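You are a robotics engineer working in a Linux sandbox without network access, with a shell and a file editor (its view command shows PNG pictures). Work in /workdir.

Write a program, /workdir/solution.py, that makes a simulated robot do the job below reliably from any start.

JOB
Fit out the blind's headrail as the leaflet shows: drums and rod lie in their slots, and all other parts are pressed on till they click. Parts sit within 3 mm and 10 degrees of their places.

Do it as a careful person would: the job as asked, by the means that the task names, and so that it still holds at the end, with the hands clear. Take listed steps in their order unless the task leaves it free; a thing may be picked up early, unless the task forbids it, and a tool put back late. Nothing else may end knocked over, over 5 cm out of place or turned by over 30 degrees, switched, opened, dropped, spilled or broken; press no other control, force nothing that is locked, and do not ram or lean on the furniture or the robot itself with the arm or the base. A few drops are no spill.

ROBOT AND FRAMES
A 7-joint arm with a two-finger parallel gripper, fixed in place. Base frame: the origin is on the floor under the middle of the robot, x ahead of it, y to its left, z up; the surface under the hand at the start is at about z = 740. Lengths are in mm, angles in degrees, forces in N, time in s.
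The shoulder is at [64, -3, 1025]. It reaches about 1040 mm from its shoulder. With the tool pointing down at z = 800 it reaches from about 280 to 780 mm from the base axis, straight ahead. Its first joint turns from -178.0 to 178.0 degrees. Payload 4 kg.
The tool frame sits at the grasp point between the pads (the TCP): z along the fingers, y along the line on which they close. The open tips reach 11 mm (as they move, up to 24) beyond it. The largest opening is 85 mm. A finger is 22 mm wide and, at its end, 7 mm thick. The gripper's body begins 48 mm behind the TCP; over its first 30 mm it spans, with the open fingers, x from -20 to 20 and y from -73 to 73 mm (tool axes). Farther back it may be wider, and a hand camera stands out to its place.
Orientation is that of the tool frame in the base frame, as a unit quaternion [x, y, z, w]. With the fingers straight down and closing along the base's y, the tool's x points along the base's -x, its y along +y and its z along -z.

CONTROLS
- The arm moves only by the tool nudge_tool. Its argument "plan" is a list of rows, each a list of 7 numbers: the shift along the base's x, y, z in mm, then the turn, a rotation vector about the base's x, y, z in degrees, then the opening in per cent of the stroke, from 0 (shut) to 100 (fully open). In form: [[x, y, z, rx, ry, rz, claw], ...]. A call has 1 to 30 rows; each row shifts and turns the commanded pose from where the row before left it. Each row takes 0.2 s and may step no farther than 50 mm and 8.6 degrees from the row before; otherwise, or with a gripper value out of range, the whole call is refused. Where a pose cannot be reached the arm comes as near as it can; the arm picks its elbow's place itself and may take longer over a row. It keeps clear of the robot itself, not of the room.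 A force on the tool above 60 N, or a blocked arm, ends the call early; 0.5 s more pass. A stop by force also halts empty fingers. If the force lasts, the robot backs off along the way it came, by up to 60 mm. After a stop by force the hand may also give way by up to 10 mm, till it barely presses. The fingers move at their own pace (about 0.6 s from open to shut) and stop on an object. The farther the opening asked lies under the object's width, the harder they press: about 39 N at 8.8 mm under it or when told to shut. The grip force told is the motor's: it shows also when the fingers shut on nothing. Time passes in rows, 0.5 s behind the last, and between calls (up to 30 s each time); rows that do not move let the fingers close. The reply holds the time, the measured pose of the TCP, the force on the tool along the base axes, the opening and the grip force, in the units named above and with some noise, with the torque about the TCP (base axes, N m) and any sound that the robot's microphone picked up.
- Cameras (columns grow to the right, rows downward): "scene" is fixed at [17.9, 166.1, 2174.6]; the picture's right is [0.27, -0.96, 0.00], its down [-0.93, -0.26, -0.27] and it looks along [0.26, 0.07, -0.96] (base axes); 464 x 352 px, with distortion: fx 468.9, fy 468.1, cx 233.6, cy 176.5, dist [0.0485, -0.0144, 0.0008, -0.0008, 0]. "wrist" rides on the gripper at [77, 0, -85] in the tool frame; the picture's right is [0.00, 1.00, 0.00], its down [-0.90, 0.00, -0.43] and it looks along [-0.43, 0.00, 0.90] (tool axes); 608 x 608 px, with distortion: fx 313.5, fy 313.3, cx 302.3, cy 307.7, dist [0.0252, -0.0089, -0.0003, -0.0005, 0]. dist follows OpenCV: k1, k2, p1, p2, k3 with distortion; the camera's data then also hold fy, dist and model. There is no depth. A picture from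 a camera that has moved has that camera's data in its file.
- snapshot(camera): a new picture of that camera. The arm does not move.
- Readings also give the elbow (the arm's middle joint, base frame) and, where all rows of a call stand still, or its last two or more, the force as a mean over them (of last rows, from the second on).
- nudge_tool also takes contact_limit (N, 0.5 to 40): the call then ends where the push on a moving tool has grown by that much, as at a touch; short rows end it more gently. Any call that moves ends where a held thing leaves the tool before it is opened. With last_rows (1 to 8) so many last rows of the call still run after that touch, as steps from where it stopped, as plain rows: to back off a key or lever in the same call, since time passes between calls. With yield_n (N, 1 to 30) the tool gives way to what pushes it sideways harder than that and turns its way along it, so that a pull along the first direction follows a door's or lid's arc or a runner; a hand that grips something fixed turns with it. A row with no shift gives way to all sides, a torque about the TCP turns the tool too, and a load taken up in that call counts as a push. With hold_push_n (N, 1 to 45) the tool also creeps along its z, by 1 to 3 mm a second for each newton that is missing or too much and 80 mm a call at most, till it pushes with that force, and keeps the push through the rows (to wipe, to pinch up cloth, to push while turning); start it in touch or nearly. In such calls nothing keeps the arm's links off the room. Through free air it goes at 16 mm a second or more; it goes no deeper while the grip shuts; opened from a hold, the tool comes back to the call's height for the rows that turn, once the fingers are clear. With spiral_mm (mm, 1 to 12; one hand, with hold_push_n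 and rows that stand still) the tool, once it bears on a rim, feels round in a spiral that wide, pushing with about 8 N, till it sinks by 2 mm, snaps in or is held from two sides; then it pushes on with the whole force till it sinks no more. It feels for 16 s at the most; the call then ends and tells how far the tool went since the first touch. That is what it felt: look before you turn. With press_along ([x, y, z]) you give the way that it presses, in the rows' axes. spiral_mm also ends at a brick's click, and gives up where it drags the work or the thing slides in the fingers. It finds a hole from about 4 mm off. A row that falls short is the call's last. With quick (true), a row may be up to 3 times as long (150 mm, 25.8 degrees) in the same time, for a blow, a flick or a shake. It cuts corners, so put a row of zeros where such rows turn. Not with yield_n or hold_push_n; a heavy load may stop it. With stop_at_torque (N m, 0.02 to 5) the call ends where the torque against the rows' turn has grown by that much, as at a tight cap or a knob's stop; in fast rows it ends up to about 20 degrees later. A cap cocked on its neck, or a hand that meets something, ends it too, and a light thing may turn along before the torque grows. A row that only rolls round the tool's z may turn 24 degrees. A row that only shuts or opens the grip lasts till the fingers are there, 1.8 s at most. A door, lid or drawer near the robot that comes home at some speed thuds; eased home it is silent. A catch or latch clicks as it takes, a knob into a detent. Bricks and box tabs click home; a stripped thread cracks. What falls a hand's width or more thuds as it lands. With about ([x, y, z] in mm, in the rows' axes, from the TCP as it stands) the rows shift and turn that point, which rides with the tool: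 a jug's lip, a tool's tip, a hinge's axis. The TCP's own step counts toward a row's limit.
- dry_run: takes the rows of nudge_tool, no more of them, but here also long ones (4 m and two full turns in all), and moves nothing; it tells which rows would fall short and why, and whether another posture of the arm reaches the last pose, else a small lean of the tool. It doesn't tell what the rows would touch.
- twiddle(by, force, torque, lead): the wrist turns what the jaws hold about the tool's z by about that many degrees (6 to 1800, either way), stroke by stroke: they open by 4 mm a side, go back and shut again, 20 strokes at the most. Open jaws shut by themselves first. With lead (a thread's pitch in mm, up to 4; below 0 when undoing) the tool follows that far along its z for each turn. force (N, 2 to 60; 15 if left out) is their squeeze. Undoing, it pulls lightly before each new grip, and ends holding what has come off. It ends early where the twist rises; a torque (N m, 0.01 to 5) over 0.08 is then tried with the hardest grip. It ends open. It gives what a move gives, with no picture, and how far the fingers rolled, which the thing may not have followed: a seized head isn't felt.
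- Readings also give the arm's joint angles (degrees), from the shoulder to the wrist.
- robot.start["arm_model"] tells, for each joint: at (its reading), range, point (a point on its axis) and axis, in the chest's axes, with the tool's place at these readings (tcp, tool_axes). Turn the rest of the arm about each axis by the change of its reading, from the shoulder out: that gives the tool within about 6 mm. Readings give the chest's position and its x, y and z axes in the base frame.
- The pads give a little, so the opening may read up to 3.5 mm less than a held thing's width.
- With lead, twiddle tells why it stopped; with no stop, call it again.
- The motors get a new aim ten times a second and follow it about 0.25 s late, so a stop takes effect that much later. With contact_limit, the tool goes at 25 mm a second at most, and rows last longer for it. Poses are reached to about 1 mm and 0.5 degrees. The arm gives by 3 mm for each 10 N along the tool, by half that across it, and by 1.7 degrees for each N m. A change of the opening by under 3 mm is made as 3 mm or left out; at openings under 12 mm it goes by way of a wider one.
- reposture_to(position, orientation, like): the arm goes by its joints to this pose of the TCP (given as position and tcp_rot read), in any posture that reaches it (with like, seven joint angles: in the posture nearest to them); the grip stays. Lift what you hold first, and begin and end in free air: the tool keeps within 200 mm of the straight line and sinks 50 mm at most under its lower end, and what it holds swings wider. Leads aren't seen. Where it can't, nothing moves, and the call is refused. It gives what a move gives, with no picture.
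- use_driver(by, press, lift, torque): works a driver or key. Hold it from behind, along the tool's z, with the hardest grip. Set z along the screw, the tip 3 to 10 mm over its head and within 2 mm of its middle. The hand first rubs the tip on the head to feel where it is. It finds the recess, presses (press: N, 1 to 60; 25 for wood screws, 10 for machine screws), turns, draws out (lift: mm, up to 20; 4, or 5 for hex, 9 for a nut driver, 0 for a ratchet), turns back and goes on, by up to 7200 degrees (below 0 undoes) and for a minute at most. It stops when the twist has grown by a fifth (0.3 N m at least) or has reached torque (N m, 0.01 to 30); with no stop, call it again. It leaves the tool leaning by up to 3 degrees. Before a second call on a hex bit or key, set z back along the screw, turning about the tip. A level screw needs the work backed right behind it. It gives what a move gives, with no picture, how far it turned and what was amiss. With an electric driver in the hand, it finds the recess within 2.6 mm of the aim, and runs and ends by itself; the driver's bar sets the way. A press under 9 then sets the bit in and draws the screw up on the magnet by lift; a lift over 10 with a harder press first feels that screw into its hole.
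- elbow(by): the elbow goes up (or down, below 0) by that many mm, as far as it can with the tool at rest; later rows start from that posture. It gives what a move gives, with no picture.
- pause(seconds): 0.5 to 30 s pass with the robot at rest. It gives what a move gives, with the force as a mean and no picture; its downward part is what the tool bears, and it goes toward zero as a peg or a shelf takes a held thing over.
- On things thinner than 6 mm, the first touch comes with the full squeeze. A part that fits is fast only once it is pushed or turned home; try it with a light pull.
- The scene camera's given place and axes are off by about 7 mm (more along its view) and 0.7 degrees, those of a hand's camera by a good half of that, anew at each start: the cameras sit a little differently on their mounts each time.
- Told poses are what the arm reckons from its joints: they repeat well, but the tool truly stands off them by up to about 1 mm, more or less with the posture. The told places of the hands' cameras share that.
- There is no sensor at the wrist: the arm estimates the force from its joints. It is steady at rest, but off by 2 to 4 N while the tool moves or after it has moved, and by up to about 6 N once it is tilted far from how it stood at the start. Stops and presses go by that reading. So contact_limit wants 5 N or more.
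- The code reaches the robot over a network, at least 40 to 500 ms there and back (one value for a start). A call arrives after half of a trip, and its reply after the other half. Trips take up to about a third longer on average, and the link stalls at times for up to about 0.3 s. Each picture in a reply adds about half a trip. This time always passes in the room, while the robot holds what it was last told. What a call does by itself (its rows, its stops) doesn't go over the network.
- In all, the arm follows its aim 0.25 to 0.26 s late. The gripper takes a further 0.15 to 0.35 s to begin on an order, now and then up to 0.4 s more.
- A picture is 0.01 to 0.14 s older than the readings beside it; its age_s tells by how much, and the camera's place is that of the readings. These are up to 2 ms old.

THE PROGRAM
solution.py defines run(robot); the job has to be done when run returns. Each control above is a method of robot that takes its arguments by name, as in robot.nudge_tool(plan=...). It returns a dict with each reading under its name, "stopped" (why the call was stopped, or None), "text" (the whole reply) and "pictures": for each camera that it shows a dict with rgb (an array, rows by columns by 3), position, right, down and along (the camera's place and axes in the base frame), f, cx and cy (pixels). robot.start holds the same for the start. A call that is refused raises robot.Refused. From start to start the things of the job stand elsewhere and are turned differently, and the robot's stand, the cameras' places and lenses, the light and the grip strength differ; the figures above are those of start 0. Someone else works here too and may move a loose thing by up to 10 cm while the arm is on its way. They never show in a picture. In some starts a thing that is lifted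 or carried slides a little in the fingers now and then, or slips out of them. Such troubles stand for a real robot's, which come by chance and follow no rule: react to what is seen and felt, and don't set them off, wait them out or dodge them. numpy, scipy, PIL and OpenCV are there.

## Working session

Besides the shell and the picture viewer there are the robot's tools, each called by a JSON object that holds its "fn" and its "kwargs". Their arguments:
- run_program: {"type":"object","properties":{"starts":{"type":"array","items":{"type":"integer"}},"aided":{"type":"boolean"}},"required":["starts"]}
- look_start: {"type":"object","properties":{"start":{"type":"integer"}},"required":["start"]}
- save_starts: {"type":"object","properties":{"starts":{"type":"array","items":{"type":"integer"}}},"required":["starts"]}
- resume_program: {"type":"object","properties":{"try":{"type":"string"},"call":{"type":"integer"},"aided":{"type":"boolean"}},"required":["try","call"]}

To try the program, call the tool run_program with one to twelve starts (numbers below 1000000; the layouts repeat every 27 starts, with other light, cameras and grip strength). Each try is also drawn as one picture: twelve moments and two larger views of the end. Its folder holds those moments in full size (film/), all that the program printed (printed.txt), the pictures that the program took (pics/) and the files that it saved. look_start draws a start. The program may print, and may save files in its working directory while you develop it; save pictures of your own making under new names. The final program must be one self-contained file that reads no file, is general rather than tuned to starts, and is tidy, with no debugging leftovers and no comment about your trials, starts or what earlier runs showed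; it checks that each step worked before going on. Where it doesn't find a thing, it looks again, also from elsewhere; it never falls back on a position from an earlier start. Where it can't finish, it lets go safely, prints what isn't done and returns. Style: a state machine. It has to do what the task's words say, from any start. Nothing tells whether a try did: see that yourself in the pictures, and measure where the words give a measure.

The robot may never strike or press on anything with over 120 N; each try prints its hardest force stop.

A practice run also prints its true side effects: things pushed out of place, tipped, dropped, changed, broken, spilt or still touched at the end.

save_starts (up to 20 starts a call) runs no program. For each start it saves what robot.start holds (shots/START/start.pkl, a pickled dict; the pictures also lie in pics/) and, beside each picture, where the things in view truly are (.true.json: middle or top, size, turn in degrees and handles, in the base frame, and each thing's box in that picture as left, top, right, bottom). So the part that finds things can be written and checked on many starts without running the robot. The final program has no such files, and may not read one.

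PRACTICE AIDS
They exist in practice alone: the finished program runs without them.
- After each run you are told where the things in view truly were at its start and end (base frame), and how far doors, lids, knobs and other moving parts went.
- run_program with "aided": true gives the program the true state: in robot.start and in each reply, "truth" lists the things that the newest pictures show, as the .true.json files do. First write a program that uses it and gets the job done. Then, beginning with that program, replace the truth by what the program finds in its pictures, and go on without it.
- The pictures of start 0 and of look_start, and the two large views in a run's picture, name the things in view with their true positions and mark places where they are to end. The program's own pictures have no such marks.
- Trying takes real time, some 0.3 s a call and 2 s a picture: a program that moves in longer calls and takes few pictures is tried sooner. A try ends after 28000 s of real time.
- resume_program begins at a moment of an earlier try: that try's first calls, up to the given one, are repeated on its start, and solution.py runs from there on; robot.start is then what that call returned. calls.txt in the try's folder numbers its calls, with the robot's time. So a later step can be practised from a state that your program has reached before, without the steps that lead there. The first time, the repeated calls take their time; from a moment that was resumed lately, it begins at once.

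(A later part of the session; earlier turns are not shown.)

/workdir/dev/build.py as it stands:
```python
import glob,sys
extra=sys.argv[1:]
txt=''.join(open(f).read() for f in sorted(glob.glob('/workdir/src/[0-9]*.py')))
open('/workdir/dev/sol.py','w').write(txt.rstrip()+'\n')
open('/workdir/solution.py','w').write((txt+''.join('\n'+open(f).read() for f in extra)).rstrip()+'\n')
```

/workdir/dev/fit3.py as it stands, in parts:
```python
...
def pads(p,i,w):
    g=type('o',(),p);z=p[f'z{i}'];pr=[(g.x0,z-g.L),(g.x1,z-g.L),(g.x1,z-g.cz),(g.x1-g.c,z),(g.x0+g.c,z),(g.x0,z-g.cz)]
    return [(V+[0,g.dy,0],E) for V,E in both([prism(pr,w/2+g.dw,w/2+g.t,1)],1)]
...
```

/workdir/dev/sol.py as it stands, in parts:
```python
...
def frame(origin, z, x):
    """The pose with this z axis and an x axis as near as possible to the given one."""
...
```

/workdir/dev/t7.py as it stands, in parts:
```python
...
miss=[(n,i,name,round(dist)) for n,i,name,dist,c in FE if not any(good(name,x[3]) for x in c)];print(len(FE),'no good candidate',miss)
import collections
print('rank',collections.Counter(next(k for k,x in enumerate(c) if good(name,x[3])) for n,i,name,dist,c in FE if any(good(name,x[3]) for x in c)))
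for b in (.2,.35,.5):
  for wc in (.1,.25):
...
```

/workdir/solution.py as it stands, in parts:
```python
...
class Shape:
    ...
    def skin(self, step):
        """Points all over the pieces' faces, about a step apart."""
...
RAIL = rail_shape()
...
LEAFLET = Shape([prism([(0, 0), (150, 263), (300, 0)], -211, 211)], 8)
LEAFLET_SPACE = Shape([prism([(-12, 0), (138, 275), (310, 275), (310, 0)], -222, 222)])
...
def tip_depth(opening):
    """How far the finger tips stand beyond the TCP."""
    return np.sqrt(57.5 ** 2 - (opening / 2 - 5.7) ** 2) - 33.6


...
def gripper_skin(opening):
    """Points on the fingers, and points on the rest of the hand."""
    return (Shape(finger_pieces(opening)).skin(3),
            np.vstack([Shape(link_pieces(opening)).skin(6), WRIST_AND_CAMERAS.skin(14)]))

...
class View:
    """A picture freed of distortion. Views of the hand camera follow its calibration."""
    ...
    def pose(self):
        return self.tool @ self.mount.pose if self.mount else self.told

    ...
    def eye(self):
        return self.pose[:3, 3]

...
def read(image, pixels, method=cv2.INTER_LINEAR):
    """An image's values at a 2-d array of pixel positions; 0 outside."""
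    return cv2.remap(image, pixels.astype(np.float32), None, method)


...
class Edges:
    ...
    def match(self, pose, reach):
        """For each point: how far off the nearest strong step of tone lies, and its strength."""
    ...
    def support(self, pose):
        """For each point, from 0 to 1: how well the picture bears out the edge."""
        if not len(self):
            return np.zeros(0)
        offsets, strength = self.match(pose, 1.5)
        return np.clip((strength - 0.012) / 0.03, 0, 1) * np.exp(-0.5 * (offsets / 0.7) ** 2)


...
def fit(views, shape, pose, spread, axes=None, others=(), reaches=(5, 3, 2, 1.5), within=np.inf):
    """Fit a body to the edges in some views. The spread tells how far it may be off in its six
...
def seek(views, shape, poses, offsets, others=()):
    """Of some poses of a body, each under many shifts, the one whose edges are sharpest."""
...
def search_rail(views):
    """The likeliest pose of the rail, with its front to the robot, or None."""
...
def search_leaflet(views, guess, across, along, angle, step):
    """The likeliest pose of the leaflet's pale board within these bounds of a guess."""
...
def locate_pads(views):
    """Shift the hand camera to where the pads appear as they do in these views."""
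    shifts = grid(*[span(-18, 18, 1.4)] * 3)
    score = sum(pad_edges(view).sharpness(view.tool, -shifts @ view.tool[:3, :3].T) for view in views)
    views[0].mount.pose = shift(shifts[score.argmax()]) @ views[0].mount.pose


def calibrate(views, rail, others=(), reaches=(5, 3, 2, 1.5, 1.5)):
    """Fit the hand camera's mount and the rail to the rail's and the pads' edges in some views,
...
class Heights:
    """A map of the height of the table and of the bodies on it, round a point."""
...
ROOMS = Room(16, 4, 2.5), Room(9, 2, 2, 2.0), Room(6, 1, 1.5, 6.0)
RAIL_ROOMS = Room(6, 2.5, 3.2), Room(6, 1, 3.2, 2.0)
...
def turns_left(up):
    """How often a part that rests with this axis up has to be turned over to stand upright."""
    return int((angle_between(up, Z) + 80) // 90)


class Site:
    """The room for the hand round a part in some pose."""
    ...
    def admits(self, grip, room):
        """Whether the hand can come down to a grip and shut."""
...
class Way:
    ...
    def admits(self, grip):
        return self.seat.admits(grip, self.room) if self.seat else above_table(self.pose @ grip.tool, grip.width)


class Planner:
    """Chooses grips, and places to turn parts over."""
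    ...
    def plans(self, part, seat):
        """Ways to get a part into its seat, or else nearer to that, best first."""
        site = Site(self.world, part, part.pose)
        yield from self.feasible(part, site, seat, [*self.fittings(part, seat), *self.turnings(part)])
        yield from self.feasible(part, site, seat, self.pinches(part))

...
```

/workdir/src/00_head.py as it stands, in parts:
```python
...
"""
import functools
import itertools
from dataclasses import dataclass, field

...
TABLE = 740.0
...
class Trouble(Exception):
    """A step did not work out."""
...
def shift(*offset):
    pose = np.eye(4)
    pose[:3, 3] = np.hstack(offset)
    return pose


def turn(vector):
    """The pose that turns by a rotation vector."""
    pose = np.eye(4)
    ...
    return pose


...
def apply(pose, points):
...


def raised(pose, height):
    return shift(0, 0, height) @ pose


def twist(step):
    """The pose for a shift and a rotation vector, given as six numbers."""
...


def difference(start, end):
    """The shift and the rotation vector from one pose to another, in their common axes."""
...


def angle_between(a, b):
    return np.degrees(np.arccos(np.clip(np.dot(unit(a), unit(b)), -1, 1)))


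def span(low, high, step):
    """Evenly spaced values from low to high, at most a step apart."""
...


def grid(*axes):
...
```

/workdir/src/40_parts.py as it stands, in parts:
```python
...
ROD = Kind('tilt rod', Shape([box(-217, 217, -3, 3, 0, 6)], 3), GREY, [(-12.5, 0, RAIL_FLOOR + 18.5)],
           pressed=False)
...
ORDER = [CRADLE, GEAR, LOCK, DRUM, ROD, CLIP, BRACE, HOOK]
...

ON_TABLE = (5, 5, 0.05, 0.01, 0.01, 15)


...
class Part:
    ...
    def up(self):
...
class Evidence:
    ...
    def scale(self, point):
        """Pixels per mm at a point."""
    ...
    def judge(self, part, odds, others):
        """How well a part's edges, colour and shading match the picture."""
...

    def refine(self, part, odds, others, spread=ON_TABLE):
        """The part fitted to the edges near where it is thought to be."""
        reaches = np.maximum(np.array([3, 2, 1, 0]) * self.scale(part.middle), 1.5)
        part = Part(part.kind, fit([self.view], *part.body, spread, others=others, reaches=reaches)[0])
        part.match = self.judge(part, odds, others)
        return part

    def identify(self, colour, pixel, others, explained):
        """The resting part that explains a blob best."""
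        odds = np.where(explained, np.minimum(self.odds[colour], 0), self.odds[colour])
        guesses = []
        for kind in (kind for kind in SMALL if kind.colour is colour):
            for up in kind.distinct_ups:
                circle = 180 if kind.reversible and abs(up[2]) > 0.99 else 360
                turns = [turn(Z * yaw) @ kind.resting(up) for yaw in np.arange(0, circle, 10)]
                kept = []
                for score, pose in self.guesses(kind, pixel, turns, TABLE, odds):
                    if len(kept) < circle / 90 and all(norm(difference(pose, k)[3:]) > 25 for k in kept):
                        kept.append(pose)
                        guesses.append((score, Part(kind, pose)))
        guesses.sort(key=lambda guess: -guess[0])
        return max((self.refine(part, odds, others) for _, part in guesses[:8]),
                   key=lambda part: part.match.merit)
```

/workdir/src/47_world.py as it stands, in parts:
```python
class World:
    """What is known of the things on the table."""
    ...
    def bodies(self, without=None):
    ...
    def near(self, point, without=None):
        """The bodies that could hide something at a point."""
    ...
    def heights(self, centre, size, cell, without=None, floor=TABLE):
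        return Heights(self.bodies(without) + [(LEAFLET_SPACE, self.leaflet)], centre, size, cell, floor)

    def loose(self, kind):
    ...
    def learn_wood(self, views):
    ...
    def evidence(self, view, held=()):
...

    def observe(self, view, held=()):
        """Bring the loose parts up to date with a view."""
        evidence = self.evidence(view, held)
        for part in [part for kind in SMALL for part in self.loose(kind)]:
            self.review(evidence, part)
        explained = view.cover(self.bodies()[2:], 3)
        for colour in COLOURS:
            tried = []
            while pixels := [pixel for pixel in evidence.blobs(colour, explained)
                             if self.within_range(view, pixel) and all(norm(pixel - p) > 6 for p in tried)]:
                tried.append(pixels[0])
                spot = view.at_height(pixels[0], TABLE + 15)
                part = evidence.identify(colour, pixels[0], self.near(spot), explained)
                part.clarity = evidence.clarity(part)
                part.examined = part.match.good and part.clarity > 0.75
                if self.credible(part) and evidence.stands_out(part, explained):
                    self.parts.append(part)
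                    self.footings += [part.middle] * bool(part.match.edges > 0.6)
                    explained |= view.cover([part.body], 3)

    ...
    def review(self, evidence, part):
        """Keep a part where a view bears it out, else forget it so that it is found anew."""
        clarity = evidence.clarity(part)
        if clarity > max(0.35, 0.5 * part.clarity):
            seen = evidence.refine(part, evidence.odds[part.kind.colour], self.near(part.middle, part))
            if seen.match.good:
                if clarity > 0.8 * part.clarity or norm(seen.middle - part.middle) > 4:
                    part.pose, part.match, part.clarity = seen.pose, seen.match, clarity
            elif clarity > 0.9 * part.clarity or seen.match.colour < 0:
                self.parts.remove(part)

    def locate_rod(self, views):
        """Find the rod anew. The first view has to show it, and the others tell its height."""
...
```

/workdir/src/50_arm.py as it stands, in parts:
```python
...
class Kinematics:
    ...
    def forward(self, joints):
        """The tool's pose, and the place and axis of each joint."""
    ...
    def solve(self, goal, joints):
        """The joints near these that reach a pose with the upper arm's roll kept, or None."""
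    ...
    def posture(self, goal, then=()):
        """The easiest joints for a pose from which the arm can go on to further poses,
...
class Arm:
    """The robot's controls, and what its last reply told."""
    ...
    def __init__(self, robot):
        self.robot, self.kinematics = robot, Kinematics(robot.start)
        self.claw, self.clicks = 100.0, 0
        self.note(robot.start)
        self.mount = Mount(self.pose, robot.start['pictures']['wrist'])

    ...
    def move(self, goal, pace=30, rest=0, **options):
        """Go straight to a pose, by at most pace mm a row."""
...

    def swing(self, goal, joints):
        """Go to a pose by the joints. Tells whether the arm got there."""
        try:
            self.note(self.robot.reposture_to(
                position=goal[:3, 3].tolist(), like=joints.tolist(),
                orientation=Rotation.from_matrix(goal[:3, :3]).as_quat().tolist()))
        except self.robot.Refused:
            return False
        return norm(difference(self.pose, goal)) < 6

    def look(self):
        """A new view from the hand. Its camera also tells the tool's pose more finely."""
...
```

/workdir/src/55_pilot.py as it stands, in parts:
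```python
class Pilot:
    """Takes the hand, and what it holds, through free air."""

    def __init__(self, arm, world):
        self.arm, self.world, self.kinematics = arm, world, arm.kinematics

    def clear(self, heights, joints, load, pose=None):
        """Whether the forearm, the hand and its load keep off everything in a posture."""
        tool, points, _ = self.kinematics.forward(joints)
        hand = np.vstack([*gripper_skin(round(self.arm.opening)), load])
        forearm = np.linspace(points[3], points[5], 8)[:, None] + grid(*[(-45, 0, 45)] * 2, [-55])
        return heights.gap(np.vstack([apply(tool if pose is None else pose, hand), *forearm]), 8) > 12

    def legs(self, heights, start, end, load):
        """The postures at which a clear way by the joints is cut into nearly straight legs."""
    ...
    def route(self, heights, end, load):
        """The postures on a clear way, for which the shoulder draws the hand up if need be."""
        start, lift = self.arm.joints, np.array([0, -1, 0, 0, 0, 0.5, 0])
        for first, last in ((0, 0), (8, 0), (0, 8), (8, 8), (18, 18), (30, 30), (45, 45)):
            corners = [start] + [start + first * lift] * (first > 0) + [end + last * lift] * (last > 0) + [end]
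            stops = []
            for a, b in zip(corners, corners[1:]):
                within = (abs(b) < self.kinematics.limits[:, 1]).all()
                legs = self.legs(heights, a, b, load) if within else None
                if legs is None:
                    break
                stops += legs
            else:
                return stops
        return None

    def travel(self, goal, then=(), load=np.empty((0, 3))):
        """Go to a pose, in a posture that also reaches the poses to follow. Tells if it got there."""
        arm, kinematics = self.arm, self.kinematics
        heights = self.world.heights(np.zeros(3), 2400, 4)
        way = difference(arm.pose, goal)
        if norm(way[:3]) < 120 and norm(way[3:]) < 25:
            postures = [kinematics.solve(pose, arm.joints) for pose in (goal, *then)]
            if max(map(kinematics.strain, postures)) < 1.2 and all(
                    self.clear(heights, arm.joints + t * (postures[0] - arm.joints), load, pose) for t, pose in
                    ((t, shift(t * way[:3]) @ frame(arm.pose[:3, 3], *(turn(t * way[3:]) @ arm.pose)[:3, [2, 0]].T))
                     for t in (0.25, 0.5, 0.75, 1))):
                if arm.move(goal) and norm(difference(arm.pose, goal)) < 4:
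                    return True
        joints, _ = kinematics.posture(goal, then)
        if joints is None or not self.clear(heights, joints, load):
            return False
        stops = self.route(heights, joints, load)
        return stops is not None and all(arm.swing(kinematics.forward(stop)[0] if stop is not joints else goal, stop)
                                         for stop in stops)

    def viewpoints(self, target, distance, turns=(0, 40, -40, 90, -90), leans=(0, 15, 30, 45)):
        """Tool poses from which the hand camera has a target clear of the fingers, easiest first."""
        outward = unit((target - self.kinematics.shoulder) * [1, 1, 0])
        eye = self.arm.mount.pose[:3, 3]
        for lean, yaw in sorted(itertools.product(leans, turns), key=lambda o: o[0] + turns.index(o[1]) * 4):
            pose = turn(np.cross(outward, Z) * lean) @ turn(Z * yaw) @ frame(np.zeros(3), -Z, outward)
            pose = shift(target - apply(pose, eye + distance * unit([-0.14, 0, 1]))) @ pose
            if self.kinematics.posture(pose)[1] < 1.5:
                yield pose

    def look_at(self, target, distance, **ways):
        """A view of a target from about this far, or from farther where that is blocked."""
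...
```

```bash
cd /workdir; python3 - <<'E'
s=open('src/00_head.py').read()
s=s.replace("import functools\n","import enum\nimport functools\n").replace("from dataclasses import dataclass, field","from dataclasses import dataclass")
s=s.replace('''def angle_between(''','''def moved(pose, way):
    """A pose after a shift and a turn about its own origin, given as in difference()."""
    return shift(pose[:3, 3] + way[:3]) @ turn(way[3:]) @ shift(-pose[:3, 3]) @ pose


def angle_between(''')
open('src/00_head.py','w').write(s)

s=open('src/50_arm.py').read()
s=s.replace('''    def swing(self''','''    def set_fingers(self, opening):
        """Bring the fingers to an opening, or a little more. At 0 they shut on what is there."""
        self.claw = min(100 * opening / self.STROKE, 100)
        self.run([np.zeros(6)] * 2)
        if self.opening < min(opening, self.STROKE) - 1.5:
            self.claw = min(self.claw + 100 * 3.2 / self.STROKE, 100)
            self.run([np.zeros(6)] * 2)

    def swing(self''')
open('src/50_arm.py','w').write(s)

s=open('src/47_world.py').read()
s=s.replace('''        return Heights(self.bodies(without) + [(LEAFLET_SPACE, self.leaflet)], centre, size, cell, floor)
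''','''        """Until the leaflet is found, it could stand anywhere."""
        if self.leaflet is None:
            return Heights([], centre, size, cell, TABLE + LEAFLET.corners[:, 2].max())
        return Heights(self.bodies(without) + [(LEAFLET_SPACE, self.leaflet)], centre, size, cell, floor)
''')
open('src/47_world.py','w').write(s)

s=open('src/55_pilot.py').read()
i=s.index("    def travel(");j=s.index("    def viewpoints(")
s=s[:i]+'''    def direct(self, heights, goal, then, load):
        """Whether a pose is near enough to go straight to it in the arm's present posture."""
        start, way = self.arm.joints, difference(self.arm.pose, goal)
        if norm(way[:3]) > 120 or norm(way[3:]) > 25:
            return False
        postures = [self.kinematics.solve(pose, start) for pose in (goal, *then)]
        return max(map(self.kinematics.strain, postures)) < 1.2 and all(
            self.clear(heights, start + share * (postures[0] - start), load, moved(self.arm.pose, share * way))
            for share in (0.25, 0.5, 0.75, 1))

    def travel(self, goal, then=(), load=NOTHING):
        """Go to a pose, in a posture that also reaches the poses to follow. Tells if it got there."""
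        arm, heights = self.arm, self.world.heights(np.zeros(3), 2400, 4, floor=self.FLOOR)
        if self.direct(heights, goal, then, load):
            return arm.move(goal) and norm(difference(arm.pose, goal)) < 6
        joints, _ = self.kinematics.posture(goal, then)
        stops = self.route(heights, joints, load) if joints is not None else None
        return stops is not None and all(
            arm.swing(goal if stop is joints else self.kinematics.forward(stop)[0], stop) for stop in stops)

    def over(self, tool, load=NOTHING, clearance=24, floor=FLOOR):
        """The pose straight above another in which the hand and its load are clear of everything."""
        points = apply(tool, np.vstack([*gripper_skin(round(self.arm.opening)), load]))
        gap = self.world.heights(tool[:3, 3], 800, 3, floor=floor).gap(points, 12)
        return raised(tool, max(clearance - gap, 0))

    def rise(self, load=NOTHING):
        """Go straight up into free air."""
        return self.arm.move(self.over(self.arm.pose, load), pace=12)

'''+s[j:]
s=s.replace('''through free air."""

''','''through free air."""

    FLOOR = TABLE + 50          # a part that has been moved unseen could stand this high
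    NOTHING = np.empty((0, 3))

''').replace("import","import")
s=s.replace("        start, lift = self.arm.joints, np.array([0, -1, 0, 0, 0, 0.5, 0])\n","        start, lift = self.arm.joints, np.array([0, -1, 0, 0, 0, 0.5, 0])\n        if not self.clear(heights, end, load):\n            return None\n")
open('src/55_pilot.py','w').write(s)
E
cat > src/70_job.py <<'E'


# ------------------------------------------------------------------------------ state machine

class State(enum.Enum):
    """Each state is a method of Job, which returns the next state or raises Trouble."""
    FIND_RAIL = 'find_rail'
    SURVEY = 'survey'
    CHOOSE = 'choose'
    SEARCH = 'search'
    EXAMINE = 'examine'
    APPROACH = 'approach'
    GRASP = 'grasp'
    CARRY = 'carry'
    SET_DOWN = 'set_down'
    LINE_UP = 'line_up'
    INSERT = 'insert'
    VERIFY = 'verify'
    TAMP = 'tamp'
    RECOVER = 'recover'
    INSPECT = 'inspect'
    GIVE_UP = 'give_up'
    PARK = 'park'
    DONE = 'done'


class Job:
    TROUBLES_PER_SEAT = 12

    def __init__(self, robot):
        self.arm, self.world = Arm(robot), World()
        self.pilot, self.planner = Pilot(self.arm, self.world), Planner(self.world, self.arm.kinematics)
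        pictures = robot.start['pictures']
        self.views = [View(pictures['scene']), View(pictures['wrist'], self.arm.mount, self.arm.opening)]
        self.kind = self.seat = self.part = self.plan = None
        self.held = None            # the pose in the tool's frame of the part in the hand
        self.troubles = collections.Counter()
        self.clicks = 0             # how many had been heard before the part went in

    def run(self):
        state = State.FIND_RAIL
        while state is not State.DONE:
            try:
                state = getattr(self, state.value)()
            except Trouble as trouble:
                print(f'{self.kind.name if self.kind else "start"}: {trouble}')
                self.troubles[self.seat] += 1
                state = State.RECOVER if self.tries < self.TROUBLES_PER_SEAT else State.GIVE_UP

    @property
    def tries(self):
        return self.troubles[self.seat]

    @property
    def load(self):
        return apply(self.held, self.kind.shape.skin(6)) if self.held is not None else Pilot.NOTHING

    def open_seats(self):
        filled = {(part.kind, part.seat) for part in self.world.parts}
        return [(kind, seat) for kind in ORDER for seat in kind.seats if (kind, seat) not in filled]

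    # ---- getting to know the table

    def find_rail(self):
        world, (scene, first) = self.world, self.views[:2]
        locate_pads([first])
        world.rail = search_rail(self.views)
        if world.rail is None:
            heading = turn(Z * (0, 45, -45, 90, -90)[self.tries % 5])
            self.views += filter(None, [self.pilot.look_at(apply(heading, [550, 0, TABLE]), 550)])
            raise Trouble('the rail is not in sight')
        view = self.pilot.look_at(apply(world.rail, [0, 60, 0]), 500, leans=(15, 0, 30))
        if view is None:
            raise Trouble('there is no view of the rail')
        yaws = [world.rail @ turn(Z * yaw) for yaw in span(-2.4, 2.4, 0.4)]
        rail = seek([first, view], RAIL, yaws, grid(span(-40, 40, 2.5), span(-40, 40, 2.5), [0]))
        world.rail, support = calibrate([first, view], rail)
        if support.mean() < 0.4:
            self.views.append(view)
            raise Trouble('what was taken for the rail is something else')
        leaflet = search_leaflet([scene, first, view], world.rail @ shift(0, 285, 0), 450, 165, 45, 10)
        world.leaflet = search_leaflet([view], leaflet, 30, 30, 5, 2)
        self.views = [view, first]
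        return State.SURVEY

    def survey(self):
        world, views = self.world, []
        for x, y, side in ((-420, -150, 0), (-140, -150, 90), (140, -150, -90), (420, -150, 0),
                           (420, 150, 0), (140, 110, 0), (-140, 110, 0), (-420, 150, 0)):
            turns = sorted((0, 40, -40, 90, -90), key=lambda yaw: abs(yaw - side))
            views += filter(None, [self.pilot.look_at(apply(world.rail, [x, y, 0]), 330, turns=turns)])
        world.rail, _ = calibrate(self.views + views, world.rail)
        world.learn_wood(self.views + views)
        world.locate_rod(self.views[:1] + views)
        for view in views:
            world.observe(view)
        return State.CHOOSE

    def choose(self):
        if not self.open_seats():
            return State.INSPECT
        self.kind, self.seat = self.open_seats()[0]
        parts = self.world.loose(self.kind)
        if not parts:
            return State.SEARCH
        place = apply(self.world.rail, self.seat)
        self.part = min(parts, key=lambda part: (not part.match.good, turns_left(part.up), norm(part.middle - place)))
        return State.APPROACH if self.part.examined else State.EXAMINE

    def search(self):
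        """Look all over the table for a part of the kind that is next."""
        world, side = self.world, (0, 90, -90)[self.tries % 3]
        spots = apply(world.rail, grid(span(-540, 540, 220), span(-220, 340, 190), [0]))
        while len(spots) and not world.loose(self.kind):
            nearest = norm(spots - self.arm.pose[:3, 3], axis=1).argmin()
            turns = sorted((0, 40, -40, 90, -90), key=lambda yaw: abs(yaw - side))
            view = self.pilot.look_at(spots[nearest], 300, turns=turns)
            if view and self.kind is ROD:
                world.locate_rod([view])
            elif view:
                world.observe(view)
            spots = np.delete(spots, nearest, axis=0)
        if not world.loose(self.kind):
            raise Trouble('none is to be seen')
        return State.CHOOSE

    def examine(self):
        """Take a close look at the chosen part, to tell how it lies."""
        world, part = self.world, self.part
        if part.kind is ROD:
            ends = apply(part.pose, [-190 * X, 190 * X])
            views = [self.pilot.look_at(part.middle, 420, leans=(35, 20)),
                     *(self.pilot.look_at(end, 210) for end in ends)]
            part = world.locate_rod([view for view in views if view])
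            if part is None or part.match.edges < 0.5:
                raise Trouble('it is not where it was seen')
            part.examined = True
            return State.CHOOSE
        turns = np.roll((0, 90, -90, 40, -40), -self.tries).tolist()
        view = self.pilot.look_at(part.middle, 185, turns=turns)
        if view is None:
            raise Trouble('there is no close view of it')
        world.parts.remove(part)
        world.observe(view)
        found = [other for other in world.loose(part.kind) if norm(other.middle - part.middle) < 40]
        for other in found:
            other.examined = other.match.good
        if not any(other.examined for other in found):
            raise Trouble('it does not lie as it was seen before')
        return State.CHOOSE

    # ---- taking a part

    def approach(self):
        """Choose a grip, go over the part, and see that it still lies as planned."""
        arm, world, part = self.arm, self.world, self.part
        for self.plan in itertools.islice(self.planner.plans(part, self.seat), 6):
            tool = part.pose @ self.plan.grip.tool
            arm.set_fingers(self.plan.grip.width + self.plan.room.slack)
            if self.pilot.travel(self.pilot.over(tool), [tool]):
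                break
        else:
            raise Trouble('the hand cannot get at it')
        before = part.pose
        world.observe(arm.look(), focus=part)
        if part not in world.parts or norm(difference(before, part.pose) * [1, 1, 1, 0.5, 0.5, 0.5]) > 5:
            raise Trouble('it has moved')
        if not Site(world, part, part.pose).admits(self.plan.grip, ROOMS[-1]):
            raise Trouble('something is in the way')
        return State.GRASP

    def grasp(self):
        arm, part, grip = self.arm, self.part, self.plan.grip
        tool = part.pose @ grip.tool
        arm.move(raised(tool, arm.pose[2, 3] - tool[2, 3]))
        arm.move(self.pilot.over(tool, clearance=6, floor=TABLE), pace=12)
        arm.move(tool, pace=4, contact_limit=10)
        if norm(difference(arm.pose, tool)[:3]) > 2:
            part.examined = False
            raise Trouble('the fingers met something on their way down')
        arm.set_fingers(0)
        if not -3 < arm.opening - grip.width < 3 if grip.flat else arm.opening < 4:
            arm.set_fingers(grip.width + self.plan.room.slack)
            part.examined = False
            raise Trouble(f'the fingers did not shut on it as planned')
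        self.width = arm.opening
        error = difference(np.eye(4), inv(arm.pose) @ tool)
        self.held = twist(error * [1, 0, 1, 0, 1, 0]) @ inv(grip.tool)
        self.world.parts.remove(part)
        arm.move(raised(arm.pose, 6), pace=3)
        self.pilot.rise(self.load)
        self.check_hold()
        return State.CARRY

    def check_hold(self):
        if self.arm.opening < min(0.5 * self.width, 3.5):
            self.held = None
            raise Trouble('it slipped out of the fingers')

    def carry(self):
        tool = self.plan.target @ inv(self.held)
        arrived = self.pilot.travel(self.pilot.over(tool, self.load), [tool], self.load)
        self.check_hold()
        if not arrived:
            raise Trouble('the hand cannot get to where it is to go')
        return State.LINE_UP if self.plan.seat else State.SET_DOWN

    def track(self, view):
        """See how the part sits in the fingers now."""
        part = self.world.evidence(view).held_part(Part(self.kind, view.tool @ self.held), self.world.near(view.eye))
        if part.match.edges > 0.4:
            self.held = inv(view.tool) @ part.pose
        return part

    def let_go(self, slack):
        """Open the fingers and go up. The part stays where it is."""
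        self.part = Part(self.kind, self.arm.pose @ self.held, self.part.match, 0.0, self.plan.grip.flat)
        self.world.parts.append(self.part)
        self.held = None
        self.arm.set_fingers(self.width + slack)
        self.arm.move(raised(self.arm.pose, 10), pace=4)
        self.pilot.rise()

    def set_down(self):
        arm, target = self.arm, self.plan.target
        if self.plan.grip.flat:
            self.track(arm.look())
        tool = target @ inv(self.held)
        arm.move(raised(tool, arm.pose[2, 3] - tool[2, 3]))
        if arm.move(raised(tool, 6), pace=5, contact_limit=9):
            arm.move(raised(tool, -1.5), pace=1.5, contact_limit=6)
        self.check_hold()
        if arm.pose[2, 3] - tool[2, 3] > 5:
            raise Trouble('something is in the way where it was to be set down')
        self.let_go(ROOMS[0].slack)
        self.part.pose = shift((self.part.middle - apply(target, self.kind.shape.centre)) * [1, 1, 0]) @ target
        return State.CHOOSE

    # ---- fitting it

    def rail_as_seen(self, view, held=()):
        """The rail's pose, fitted to its nearest edges, which makes up for the arm's small errors."""
        others = [*self.world.bodies()[3:], *held]
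        return fit([view], RAIL, self.world.rail, (1, 1, 0.5, 0.05, 0.05, 0.1), self.world.rail, others,
                   (4, 3, 2, 1.5), 260)[0]

    def line_up(self):
        """Bring the part just over its seat, by sight."""
        arm, world = self.arm, self.world
        seat = inv(world.rail) @ self.plan.target
        self.goal = self.plan.target @ inv(self.held)
        for _ in range(3):
            arm.move(self.pilot.over(self.goal, self.load, 7, TABLE), pace=10, rest=1)
            self.check_hold()
            view = arm.look()
            part = self.track(view)
            self.goal = self.rail_as_seen(view, [part.body]) @ seat @ inv(self.held)
            if norm(difference(arm.pose, self.goal)[[0, 1, 3, 4, 5]]) < 1.5:
                break
        arm.move(raised(self.goal, arm.pose[2, 3] - self.goal[2, 3]), rest=1)
        return State.INSERT

    def insert(self):
        arm, goal = self.arm, self.goal
        self.clicks, idle = arm.clicks, arm.force[2]
        arm.move(raised(goal, 14), pace=3, contact_limit=8)
        if not arm.stopped:
            arm.move(raised(goal, -1), pace=1.5, contact_limit=7)
        self.check_hold()
        if arm.pose[2, 3] - goal[2, 3] > 5:
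            raise Trouble('it does not go in')
        if self.kind.pressed:
            self.press(idle)
        self.let_go(RAIL_ROOMS[0].slack)
        self.part.seat = self.seat
        return State.VERIFY

    def press(self, idle):
        """Press down bit by bit until it clicks, then ease off."""
        arm, top, pushed = self.arm, self.arm.pose[2, 3], 0
        while arm.clicks == self.clicks and arm.force[2] - idle < 38 and pushed < 24 and not (pushed and arm.stopped):
            arm.run([[0, 0, -1, 0, 0, 0]] * 2 + [np.zeros(6)] * 2)
            pushed += 2
        if pushed:
            arm.run([[0, 0, (pushed - top + arm.pose[2, 3]) / 2, 0, 0, 0]] * 2 + [np.zeros(6)] * 2)

    def misfit(self, view, part):
        """How far a part is from its seat: in mm and in degrees."""
        world = self.world
        rail = self.rail_as_seen(view)
        seen = world.evidence(view).refine(part, world.near(part.middle, part), (2, 2, 2, 3, 3, 3))
        errors = [difference(shift(part.seat) @ symmetry, inv(rail) @ seen.pose) for symmetry in part.kind.symmetries]
        return seen, min(errors, key=norm)

    def verify(self):
        part = self.part
        seen, error = self.misfit(self.arm.look(), part)
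        print('   verify', part.kind.name, error.round(1), seen.match, self.arm.clicks - self.clicks)
        part.pose = self.plan.target
        return State.CHOOSE

    def recover(self):
        if self.world.leaflet is None:
            return State.FIND_RAIL
        if self.held is not None:
            return State.GIVE_UP
        self.pilot.rise()
        return State.CHOOSE

    def inspect(self):
        for x in (-200, 0, 200):
            self.pilot.look_at(apply(self.world.rail, [x, 0, 40]), 200)
        return State.PARK

    def give_up(self):
        print('Not done:', ', '.join(kind.name for kind, _ in self.open_seats()))
        return State.DONE

    def park(self):
        self.arm.move(raised(self.arm.pose, 60))
        return State.DONE


def run(robot):
    Job(robot).run()
E
python3 - <<'E'
s=open('/workdir/src/00_head.py').read()
s=s.replace("import enum\n","import collections\nimport enum\n");open('/workdir/src/00_head.py','w').write(s)
s=open('/workdir/src/40_parts.py').read()
i=s.index("    def refine(");j=s.index("    def identify(")
s=s[:i]+'''    def refine(self, part, others, spread=ON_TABLE, axes=None, odds=None):
        """The part fitted to the edges near where it is thought to be."""
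        reaches = np.maximum(np.array([3, 2, 1, 0]) * min(self.scale(part.middle), 2.5), 1.5)
        part = Part(part.kind, fit([self.view], *part.body, spread, axes, others, reaches)[0])
        part.match = self.judge(part, self.odds[part.kind.colour] if odds is None else odds, others)
        return part

    def held_part(self, part, others):
        """A part in the fingers, fitted for how it may have slid and turned between the pads."""
        return self.refine(part, others, IN_HAND, self.view.tool)

'''+s[j:]
s=s.replace("self.refine(part, odds, others) for","self.refine(part, others, odds=odds) for").replace("ON_TABLE = (5, 5, 0.05, 0.01, 0.01, 15)\n","ON_TABLE = (5, 5, 0.05, 0.01, 0.01, 15)     # how freely a part may be shifted and turned in a fit\nIN_HAND = (3, 0.3, 3, 0.3, 6, 0.3)\n")
open('/workdir/src/40_parts.py','w').write(s)
s=open('/workdir/src/47_world.py').read()
s=s.replace("evidence.refine(part, evidence.odds[part.kind.colour], self.near(part.middle, part))","evidence.refine(part, self.near(part.middle, part))")
s=s.replace("def observe(self, view, held=()):","def observe(self, view, held=(), focus=None):").replace("self.review(evidence, part)\n","self.review(evidence, part)\n")
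open('/workdir/src/47_world.py','w').write(s)
E
cat > dev/harness.py <<'E'


# ---- development harness
import pickle, time, builtins
np.set_printoptions(precision=2, suppress=True, linewidth=200)
_log = open('log.txt', 'w'); _rec = []; _job = [None]; _t = [0]
def print(*a):
    _log.write(' '.join(map(str, a)) + '\n'); _log.flush()
def _f(v): return '[' + ' '.join('%.1f' % x for x in v) + ']'
class _Robot:
    def __init__(s, r): s.r, s.start, s.Refused, s.n, s.pics = r, r.start, r.Refused, 0, 0
    def call(s, name, k):
        s.n += 1
        try: r = getattr(s.r, name)(**k)
        except s.Refused as e: print('    REFUSED', name, e); raise
        _t[0] = r['t']
        if name == 'snapshot':
            j = _job[0]; w = j.world
            _rec.append(dict(pic=r['pictures'][k['camera']], truth=r.get('truth'), opening=j.arm.opening, mount=j.arm.mount.pose.copy(), state=j._state, rail=w.rail, leaflet=w.leaflet, wood=w.wood,
                             parts=[(p.kind.name, p.pose, p.seat) for p in w.parts], held=j.held, kind=j.kind and j.kind.name, seat=j.seat, n=s.n))
            print('    pic', len(_rec) - 1)
        else:
            what = _f(np.sum(k['plan'], 0)[:6]) + ' c%.0f' % k['plan'][-1][6] if name == 'nudge_tool' else name[:4]
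            heard = [l for l in r['text'].split('\n') if 'heard' in l]
            print('    %d %s -> %s F%s o%.1f' % (s.n, what, _f(r['position']), _f(r.get('mean force', r['force'])), r['opening']), (r['stopped'] or '')[:90], *heard)
        return r
    def __getattr__(s, name): return lambda **k: s.call(name, k)
def _wrap(name):
    f = getattr(Job, name)
    def g(self):
        self._state = name; t = time.process_time()
        print(name.upper(), 't=%.0f' % _t[0], self.kind.name if self.kind else '', self.seat or '')
        r = f(self)
        if name == 'approach':
            p = self.plan; T = self.part.pose @ p.grip.tool
            print('  plan', 'seat' if p.seat else 'table', 'axis', _f(p.grip.tool[:3, 1]), 'lean %.0f>%.0f' % (angle_between(T[:3, 2], -Z), angle_between((p.target @ p.grip.tool)[:3, 2], -Z)), 'tip', _f(apply(p.grip.tool, [0, 0, tip_depth(p.grip.width)])), 'w%.1f' % p.grip.width, 'slack', p.room.slack, 'flat' if p.grip.flat else 'PINCH', 'edges %.2f' % self.part.match.edges)
        if time.process_time() - t > 5: print('  cpu %.0f' % (time.process_time() - t))
        return r
    setattr(Job, name, g)
for _s in State:
    if hasattr(Job, _s.value): _wrap(_s.value)
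_track = Job.track
def _tr(self, view, *a, **k):
    before = self.held; p = _track(self, view, *a, **k)
    print('  track', _f(difference(before, inv(view.tool) @ p.pose)), 'edges %.2f colour %.2f' % (p.match.edges, p.match.colour)); return p
Job.track = _tr
_ras = Job.rail_as_seen
def _rs(self, *a, **k):
    r = _ras(self, *a, **k); S = shift(self.seat)
    print('  rail', _f(difference(S, inv(self.world.rail) @ r @ S))); return r
Job.rail_as_seen = _rs
def run(robot):
    import traceback
    job = _job[0] = Job(_Robot(robot)); job._state = ''
    try: job.run()
    except Exception: print(traceback.format_exc()); builtins.print(traceback.format_exc()[-600:])
    finally:
        for r in _rec: r['pic'] = dict(r['pic'], rgb=cv2.imencode('.png', np.asarray(r['pic']['rgb'], np.uint8))[1])
        pickle.dump(dict(rec=_rec, told=job.arm.mount.told, start={k: v for k, v in robot.start.items() if k != 'pictures'}), open('rec.pkl', 'wb'))
        builtins.print('left', len(job.open_seats()), 'troubles', sum(job.troubles.values()), 'cpu %.0f' % time.process_time())
E
python3 dev/build.py dev/harness.py; python3 -m pyflakes solution.py 2>/dev/null | head; python3 -c "
import sys;sys.path.insert(0,'dev');import sol"
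```

```text
(no output)
```

{"fn": "run_program", "kwargs": {"starts": [0], "aided": true}}

```text
start 0: the program ran to its end; ended at 9 s after 2 calls; force stops 0; side effects: none; picture: runs/009_start0/film.png
truly, at the start (base frame, mm): ladder drum middle [387.0, 103.0, 753.0], turned -54.0 degrees; ladder drum middle [517.0, 130.0, 753.0], turned -147.0 degrees; ladder drum middle [738.0, 304.0, 753.0], turned 81.0 degrees; tilt rod middle [553.0, 369.0, 759.0], turned -45.0 degrees; drum cradle middle [280.0, 409.0, 755.0], turned -34.0 degrees; drum cradle middle [147.0, 392.0, 755.0], turned -155.0 degrees; drum cradle middle [444.0, 547.0, 755.0], turned -136.0 degrees; tilt gear middle [159.0, 664.0, 755.0], turned 150.0 degrees; cord lock middle [777.0, 169.0, 756.0], turned 140.0 degrees; drum clip middle [200.0, 563.0, 752.0], turned -122.0 degrees; drum clip middle [213.0, 468.0, 752.0], turned 74.0 degrees; drum clip middle [340.0, 616.0, 752.0], turned -71.0 degrees; end brace middle [501.0, 9.0, 747.0], turned -5.0 degrees; end brace middle [362.0, 287.0, 747.0], turned 64.0 degrees; valance hook middle [579.0, 80.0, 750.0], turned 173.0 degrees; valance hook middle [701.0, 15.0, 750.0], turned 161.0 degrees
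truly, at the end (base frame, mm): ladder drum middle [387.0, 103.0, 753.0], turned -54.0 degrees; ladder drum middle [517.0, 130.0, 753.0], turned -147.0 degrees; ladder drum middle [738.0, 304.0, 753.0], turned 81.0 degrees; tilt rod middle [553.0, 369.0, 759.0], turned -45.0 degrees; drum cradle middle [280.0, 409.0, 755.0], turned -34.0 degrees; drum cradle middle [147.0, 392.0, 755.0], turned -155.0 degrees; drum cradle middle [444.0, 547.0, 755.0], turned -136.0 degrees; tilt gear middle [159.0, 664.0, 755.0], turned 150.0 degrees; cord lock middle [777.0, 169.0, 756.0], turned 140.0 degrees; drum clip middle [200.0, 563.0, 752.0], turned -122.0 degrees; drum clip middle [213.0, 468.0, 752.0], turned 74.0 degrees; drum clip middle [340.0, 616.0, 752.0], turned -71.0 degrees; end brace middle [501.0, 9.0, 747.0], turned -5.0 degrees; end brace middle [362.0, 287.0, 747.0], turned 64.0 degrees; valance hook middle [579.0, 80.0, 750.0], turned 173.0 degrees; valance hook middle [701.0, 15.0, 750.0], turned 161.0 degrees
il, [0, 60, 0]), 500, leans=(15, 0, 30))
  File "solution.py", line 1313, in look_at
    return self.arm.look()
           ~~~~~~~~~~~~~^^
  File "solution.py", line 1212, in look
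    view = View(self.robot.snapshot(camera='wrist')['pictures']['wrist'], self.mount, self.opening)
                ~~~~~~~~~~~~~~~~~~~^^^^^^^^^^^^^^^^
  File "solution.py", line 1911, in <lambda>
    def __getattr__(s, name): return lambda **k: s.call(name, k)
                                                 ~~~~~~^^^^^^^^^
  File "solution.py", line 1900, in call
    _t[0] = r['t']
            ~^^^^^
KeyError: 't'

left 17 troubles 0 cpu 2
```

```bash
cd /workdir; sed -i "s/_t\[0\] = r\['t'\]/_t[0] = r.get('t', _t[0])/" dev/harness.py; python3 dev/build.py dev/harness.py
```

```text
(no output)
```

{"fn": "run_program", "kwargs": {"starts": [0], "aided": true}}

```text
start 0: the program ran to its end; ended at 234 s after 110 calls; force stops 0; side effects: blind tilter is still touched; picture: runs/010_start0/film.png
truly, at the start (base frame, mm): ladder drum middle [387.0, 103.0, 753.0], turned -54.0 degrees; ladder drum middle [517.0, 130.0, 753.0], turned -147.0 degrees; ladder drum middle [738.0, 304.0, 753.0], turned 81.0 degrees; tilt rod middle [553.0, 369.0, 759.0], turned -45.0 degrees; drum cradle middle [280.0, 409.0, 755.0], turned -34.0 degrees; drum cradle middle [147.0, 392.0, 755.0], turned -155.0 degrees; drum cradle middle [444.0, 547.0, 755.0], turned -136.0 degrees; tilt gear middle [159.0, 664.0, 755.0], turned 150.0 degrees; cord lock middle [777.0, 169.0, 756.0], turned 140.0 degrees; drum clip middle [200.0, 563.0, 752.0], turned -122.0 degrees; drum clip middle [213.0, 468.0, 752.0], turned 74.0 degrees; drum clip middle [340.0, 616.0, 752.0], turned -71.0 degrees; end brace middle [501.0, 9.0, 747.0], turned -5.0 degrees; end brace middle [362.0, 287.0, 747.0], turned 64.0 degrees; valance hook middle [579.0, 80.0, 750.0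], turned 173.0 degrees; valance hook middle [701.0, 15.0, 750.0], turned 161.0 degrees
truly, at the end (base frame, mm): ladder drum middle [387.0, 103.0, 753.0], turned -54.0 degrees; ladder drum middle [517.0, 130.0, 753.0], turned -147.0 degrees; ladder drum middle [738.0, 304.0, 753.0], turned 81.0 degrees; tilt rod middle [553.0, 369.0, 759.0], turned -45.0 degrees; drum cradle middle [368.0, 403.0, 773.0], turned -45.0 degrees; drum cradle middle [587.0, 184.0, 773.0], turned 135.0 degrees; drum cradle middle [477.0, 293.0, 773.0], turned 135.0 degrees; tilt gear middle [144.0, 650.0, 1031.0], turned -100.0 degrees; cord lock middle [777.0, 169.0, 756.0], turned 140.0 degrees; drum clip middle [200.0, 563.0, 752.0], turned -122.0 degrees; drum clip middle [213.0, 468.0, 752.0], turned 74.0 degrees; end brace middle [501.0, 9.0, 747.0], turned -5.0 degrees; end brace middle [362.0, 287.0, 747.0], turned 64.0 degrees; valance hook middle [579.0, 80.0, 750.0], turned 173.0 degrees; valance hook middle [701.0, 15.0, 750.0], turned 161.0 degrees; valance hook middle [628.0, 26.0, 750.0], turned -167.0 degrees
left 14 troubles 1 cpu 60
```

```bash
cd /workdir; awk '/^CHOOSE/{c++} c>=1' runs/010_start0/log.txt | awk 'NR<=48'; echo ...; grep -n "verify\|track\|  rail" runs/010_start0/log.txt; tail -22 runs/010_start0/log.txt
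```

```text
CHOOSE t=45  
EXAMINE t=45 drum cradle (-155, 0, 18)
    19 repo -> [253.5 360.5 851.3] F[0.6 2.3 -0.7] o85.3 
    pic 9
CHOOSE t=73 drum cradle (-155, 0, 18)
APPROACH t=73 drum cradle (-155, 0, 18)
    21 [0.0 0.0 0.0 0.0 0.0 0.0] c59 -> [253.5 360.9 851.3] F[0.7 2.5 -0.8] o49.9 
    22 [21.5 42.2 -16.7 -0.1 0.1 -6.9] c59 -> [275.2 402.6 834.1] F[-0.9 -0.9 0.9] o49.9 
    pic 10
  plan seat axis [-1.0 -0.0 0.0] lean 0>0 tip [0.0 8.0 10.6] w34.0 slack 16 flat edges 0.77
GRASP t=82 drum cradle (-155, 0, 18)
    24 [-0.2 0.1 0.0 0.3 -0.3 0.2] c59 -> [274.6 403.6 834.3] F[0.6 0.8 0.4] o50.5 
    25 [0.3 0.0 -33.6 0.1 -0.1 0.2] c59 -> [274.8 402.6 801.0] F[1.0 0.0 0.4] o49.9 
    26 [0.1 1.0 -27.6 -0.1 0.4 -0.4] c59 -> [275.4 403.6 773.5] F[1.7 -0.4 1.4] o49.9 
    27 [0.0 0.0 0.0 0.0 0.0 0.0] c0 -> [274.9 403.8 773.6] F[0.4 0.1 0.2] o33.9 
    28 [0.0 0.0 6.0 0.0 0.0 0.0] c0 -> [274.9 403.9 779.8] F[0.1 0.1 -0.5] o33.9 
    29 [0.0 0.0 74.4 0.0 0.0 0.0] c0 -> [275.1 403.8 853.7] F[1.6 0.2 -1.4] o33.9 
CARRY t=93 drum cradle (-155, 0, 18)
    30 [85.9 -5.9 0.4 -0.1 -0.2 -10.4] c0 -> [360.1 397.9 853.6] F[1.0 0.0 -1.4] o33.9 
LINE_UP t=95 drum cradle (-155, 0, 18)
    31 [0.9 0.0 -16.5 0.2 0.1 0.2] c0 -> [361.6 397.5 837.1] F[-0.6 -0.5 0.5] o33.9 
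    pic 11
  track [-0.5 -0.1 -0.6 0.2 -0.1 -0.0] edges 0.77 colour 0.79
  rail [0.4 0.1 -0.4 -0.0 -0.0 -0.0]
    33 [0.1 0.7 0.0 -0.2 -0.3 -0.4] c0 -> [362.1 398.8 837.3] F[1.4 -0.8 -1.0] o33.9 
INSERT t=97 drum cradle (-155, 0, 18)
    34 [-0.4 -0.7 -33.0 0.2 0.1 0.1] c0 -> [362.1 397.0 803.6] F[0.6 1.1 1.2] o33.9 
    35 [-0.4 1.1 -14.3 -0.4 -0.1 0.1] c0 -> [362.2 398.4 792.8] F[0.4 -0.7 2.2] o33.9 stopped in row 10: the force on the tool changed by as much as was asked; the commanded po
    36 [0.0 0.0 -2.0 0.0 0.0 0.0] c0 -> [362.3 398.6 792.7] F[0.0 -1.2 5.5] o33.9 
    37 [0.0 0.0 -2.0 0.0 0.0 0.0] c0 -> [362.3 398.8 792.7] F[-0.7 -2.2 9.2] o33.9 
    38 [0.0 0.0 -2.0 0.0 0.0 0.0] c0 -> [362.3 398.9 792.6] F[-1.4 -3.3 12.9] o33.9 
    39 [0.0 0.0 -2.0 0.0 0.0 0.0] c0 -> [362.3 398.9 792.5] F[-2.3 -3.0 16.2] o33.9 
    40 [0.0 0.0 -2.0 0.0 0.0 0.0] c0 -> [361.9 398.3 791.4] F[-3.3 -3.9 17.9] o33.9  heard: snap
    41 [0.0 0.0 8.6 0.0 0.0 0.0] c0 -> [361.9 398.4 791.4] F[0.0 -0.0 1.4] o33.9 
    42 [0.0 0.0 0.0 0.0 0.0 0.0] c47 -> [361.9 398.3 791.4] F[-0.1 -0.0 0.4] o40.0 
    43 [0.0 0.0 10.0 0.0 0.0 0.0] c47 -> [361.8 398.3 801.2] F[0.8 -0.2 -1.4] o40.0 
    44 [0.0 0.0 41.5 0.0 0.0 0.0] c47 -> [362.3 397.8 843.4] F[2.1 -0.3 -1.0] o40.0 
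VERIFY t=115 drum cradle (-155, 0, 18)
    pic 12
  rail [0.4 0.2 -0.3 -0.0 -0.0 -0.0]
   verify drum cradle [-0.   0.1  1.8 -1.3 -0.1  0. ] Match(merit=np.float64(520.7294190005566), edges=np.float64(0.7665808428904166), colour=np.float64(0.9649704704256721)) 1
CHOOSE t=115 drum cradle (-155, 0, 18)
EXAMINE t=115 drum cradle (0, 0, 18)
    46 [48.9 104.4 7.9 0.2 0.1 10.6] c47 -> [410.0 502.7 850.0] F[0.2 0.3 0.2] o40.0 
    pic 13
CHOOSE t=117 drum cradle (0, 0, 18)
APPROACH t=117 drum cradle (0, 0, 18)
    48 [0.0 0.0 0.0 0.0 0.0 0.0] c59 -> [410.1 502.4 850.4] F[0.5 0.1 0.6] o49.9 
...
44:  track [-0.5 -0.1 -0.6 0.2 -0.1 -0.0] edges 0.77 colour 0.79
45:  rail [0.4 0.1 -0.4 -0.0 -0.0 -0.0]
61:  rail [0.4 0.2 -0.3 -0.0 -0.0 -0.0]
62:   verify drum cradle [-0.   0.1  1.8 -1.3 -0.1  0. ] Match(merit=np.float64(520.7294190005566), edges=np.float64(0.7665808428904166), colour=np.float64(0.9649704704256721)) 1
85:  track [-0.4 -0.0 -0.6 -0.2 -0.3 0.2] edges 0.73 colour 0.78
86:  rail [0.2 0.2 -0.5 -0.0 -0.0 0.0]
100:  rail [-0.0 0.4 0.0 -0.0 -0.0 0.0]
101:   verify drum cradle [ 0.7  0.2  1.7 -1.1  0.1  0.1] Match(merit=np.float64(502.7539194731804), edges=np.float64(0.7906547313631797), colour=np.float64(0.9872890545864967)) 1
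124:  track [-0.1 -0.0 -0.7 -0.1 -0.1 -0.1] edges 0.75 colour 0.68
125:  rail [0.6 0.0 -0.5 -0.0 -0.0 0.0]
141:  rail [0.5 -0.1 0.2 -0.0 -0.0 0.0]
142:   verify drum cradle [-0.   0.3  1.7 -0.6 -0.1  0. ] Match(merit=np.float64(495.0841578432825), edges=np.float64(0.7932794294990588), colour=np.float64(0.9424850901506975)) 1
    pic 21
CHOOSE t=209 tilt gear (-222, 0, 18)
APPROACH t=209 tilt gear (-222, 0, 18)
    100 [0.0 0.0 0.0 0.0 0.0 0.0] c76 -> [149.5 610.6 851.0] F[1.6 -0.5 -1.5] o65.2 
    101 repo -> [160.6 663.4 832.3] F[0.5 0.0 1.9] o65.2 
    pic 22
  plan table axis [0.0 1.0 0.0] lean 25>65 tip [-9.0 0.0 16.0] w48.8 slack 16 flat edges 0.76
  cpu 6
GRASP t=219 tilt gear (-222, 0, 18)
    103 [-0.7 0.2 0.0 -0.1 -0.6 -0.1] c76 -> [158.9 663.7 833.3] F[0.5 -0.2 -0.9] o65.2 
    104 [0.8 0.0 -38.2 0.1 0.4 -0.2] c76 -> [159.4 663.3 794.7] F[1.2 -0.4 0.7] o65.2 
    105 [0.3 0.4 -29.9 0.2 0.3 0.4] c76 -> [159.7 664.3 765.0] F[2.0 0.6 0.9] o65.2 
    106 [0.0 0.0 0.0 0.0 0.0 0.0] c0 -> [159.8 664.2 764.8] F[2.0 0.6 0.9] o49.3 
    107 [0.0 0.0 6.0 0.0 0.0 0.0] c0 -> [160.0 664.7 771.5] F[1.0 -1.8 -0.5] o49.3 
    108 [0.0 0.0 67.3 0.0 0.0 0.0] c0 -> [159.6 664.9 838.5] F[-0.2 0.7 -0.7] o49.3 
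CARRY t=232 tilt gear (-222, 0, 18)
    109 repo -> [144.5 647.9 1040.7] F[0.8 -0.3 -1.7] o49.3 
    REFUSED reposture_to it found no way there; nothing moved
tilt gear: the hand cannot get to where it is to go
RECOVER t=234 tilt gear (-222, 0, 18)
GIVE_UP t=234 tilt gear (-222, 0, 18)
Not done: tilt gear, cord lock, ladder drum, ladder drum, ladder drum, tilt rod, drum clip, drum clip, drum clip, end brace, end brace, valance hook, valance hook, valance hook
```

```bash
cd /workdir; sed -i "s/print('    REFUSED', name, e); raise/print('    REFUSED', name, e, _f(k.get('position', [])), _f(k.get('like', [])), 'from', _f(_job[0].arm.joints)); raise/" dev/harness.py
tail -3 runs/010_start0/calls.txt | cut -c1-600
cat > dev/settle.py <<'E'

def run(robot):
    arm = Arm(robot); K = arm.kinematics
    np.set_printoptions(precision=2, suppress=True, linewidth=200)
    out = open('log.txt', 'w'); rng = np.random.default_rng(0)
    for p in ([480, 200, 900], [700, -100, 900]):
        goal = frame(p, -Z, X); arm.swing(goal, K.posture(goal)[0]); cmd = goal
        def step(w, n=1, rest=0, **k):
            nonlocal cmd
            w = np.array(w, float); cmd = moved(cmd, w); arm.run([w / n] * n + [np.zeros(6)] * rest, **k)
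            print(w, n, rest, difference(cmd, arm.pose), file=out)
        for k in range(3): step([0] * 6)
        for w, n in (([0, 0, -30, 0, 0, 0], 10), ([1, 0, 0, 0, 0, 0], 1), ([0, 1, 0, 0, 0, 0], 1), ([-1, -1, 0, 0, 0, 0], 1), ([0, 0, 0, 0, 0, .5], 1), ([0, 0, -15, 0, 0, 0], 10), ([0, 40, 30, 0, 0, 0], 2)):
            step(w, n)
            for k in range(3): step([0] * 6, 1, 2)
E
python3 dev/build.py dev/settle.py
```

```text
107 230.3 s nudge_tool
108 232.1 s nudge_tool
109 233.7 s reposture_to
```

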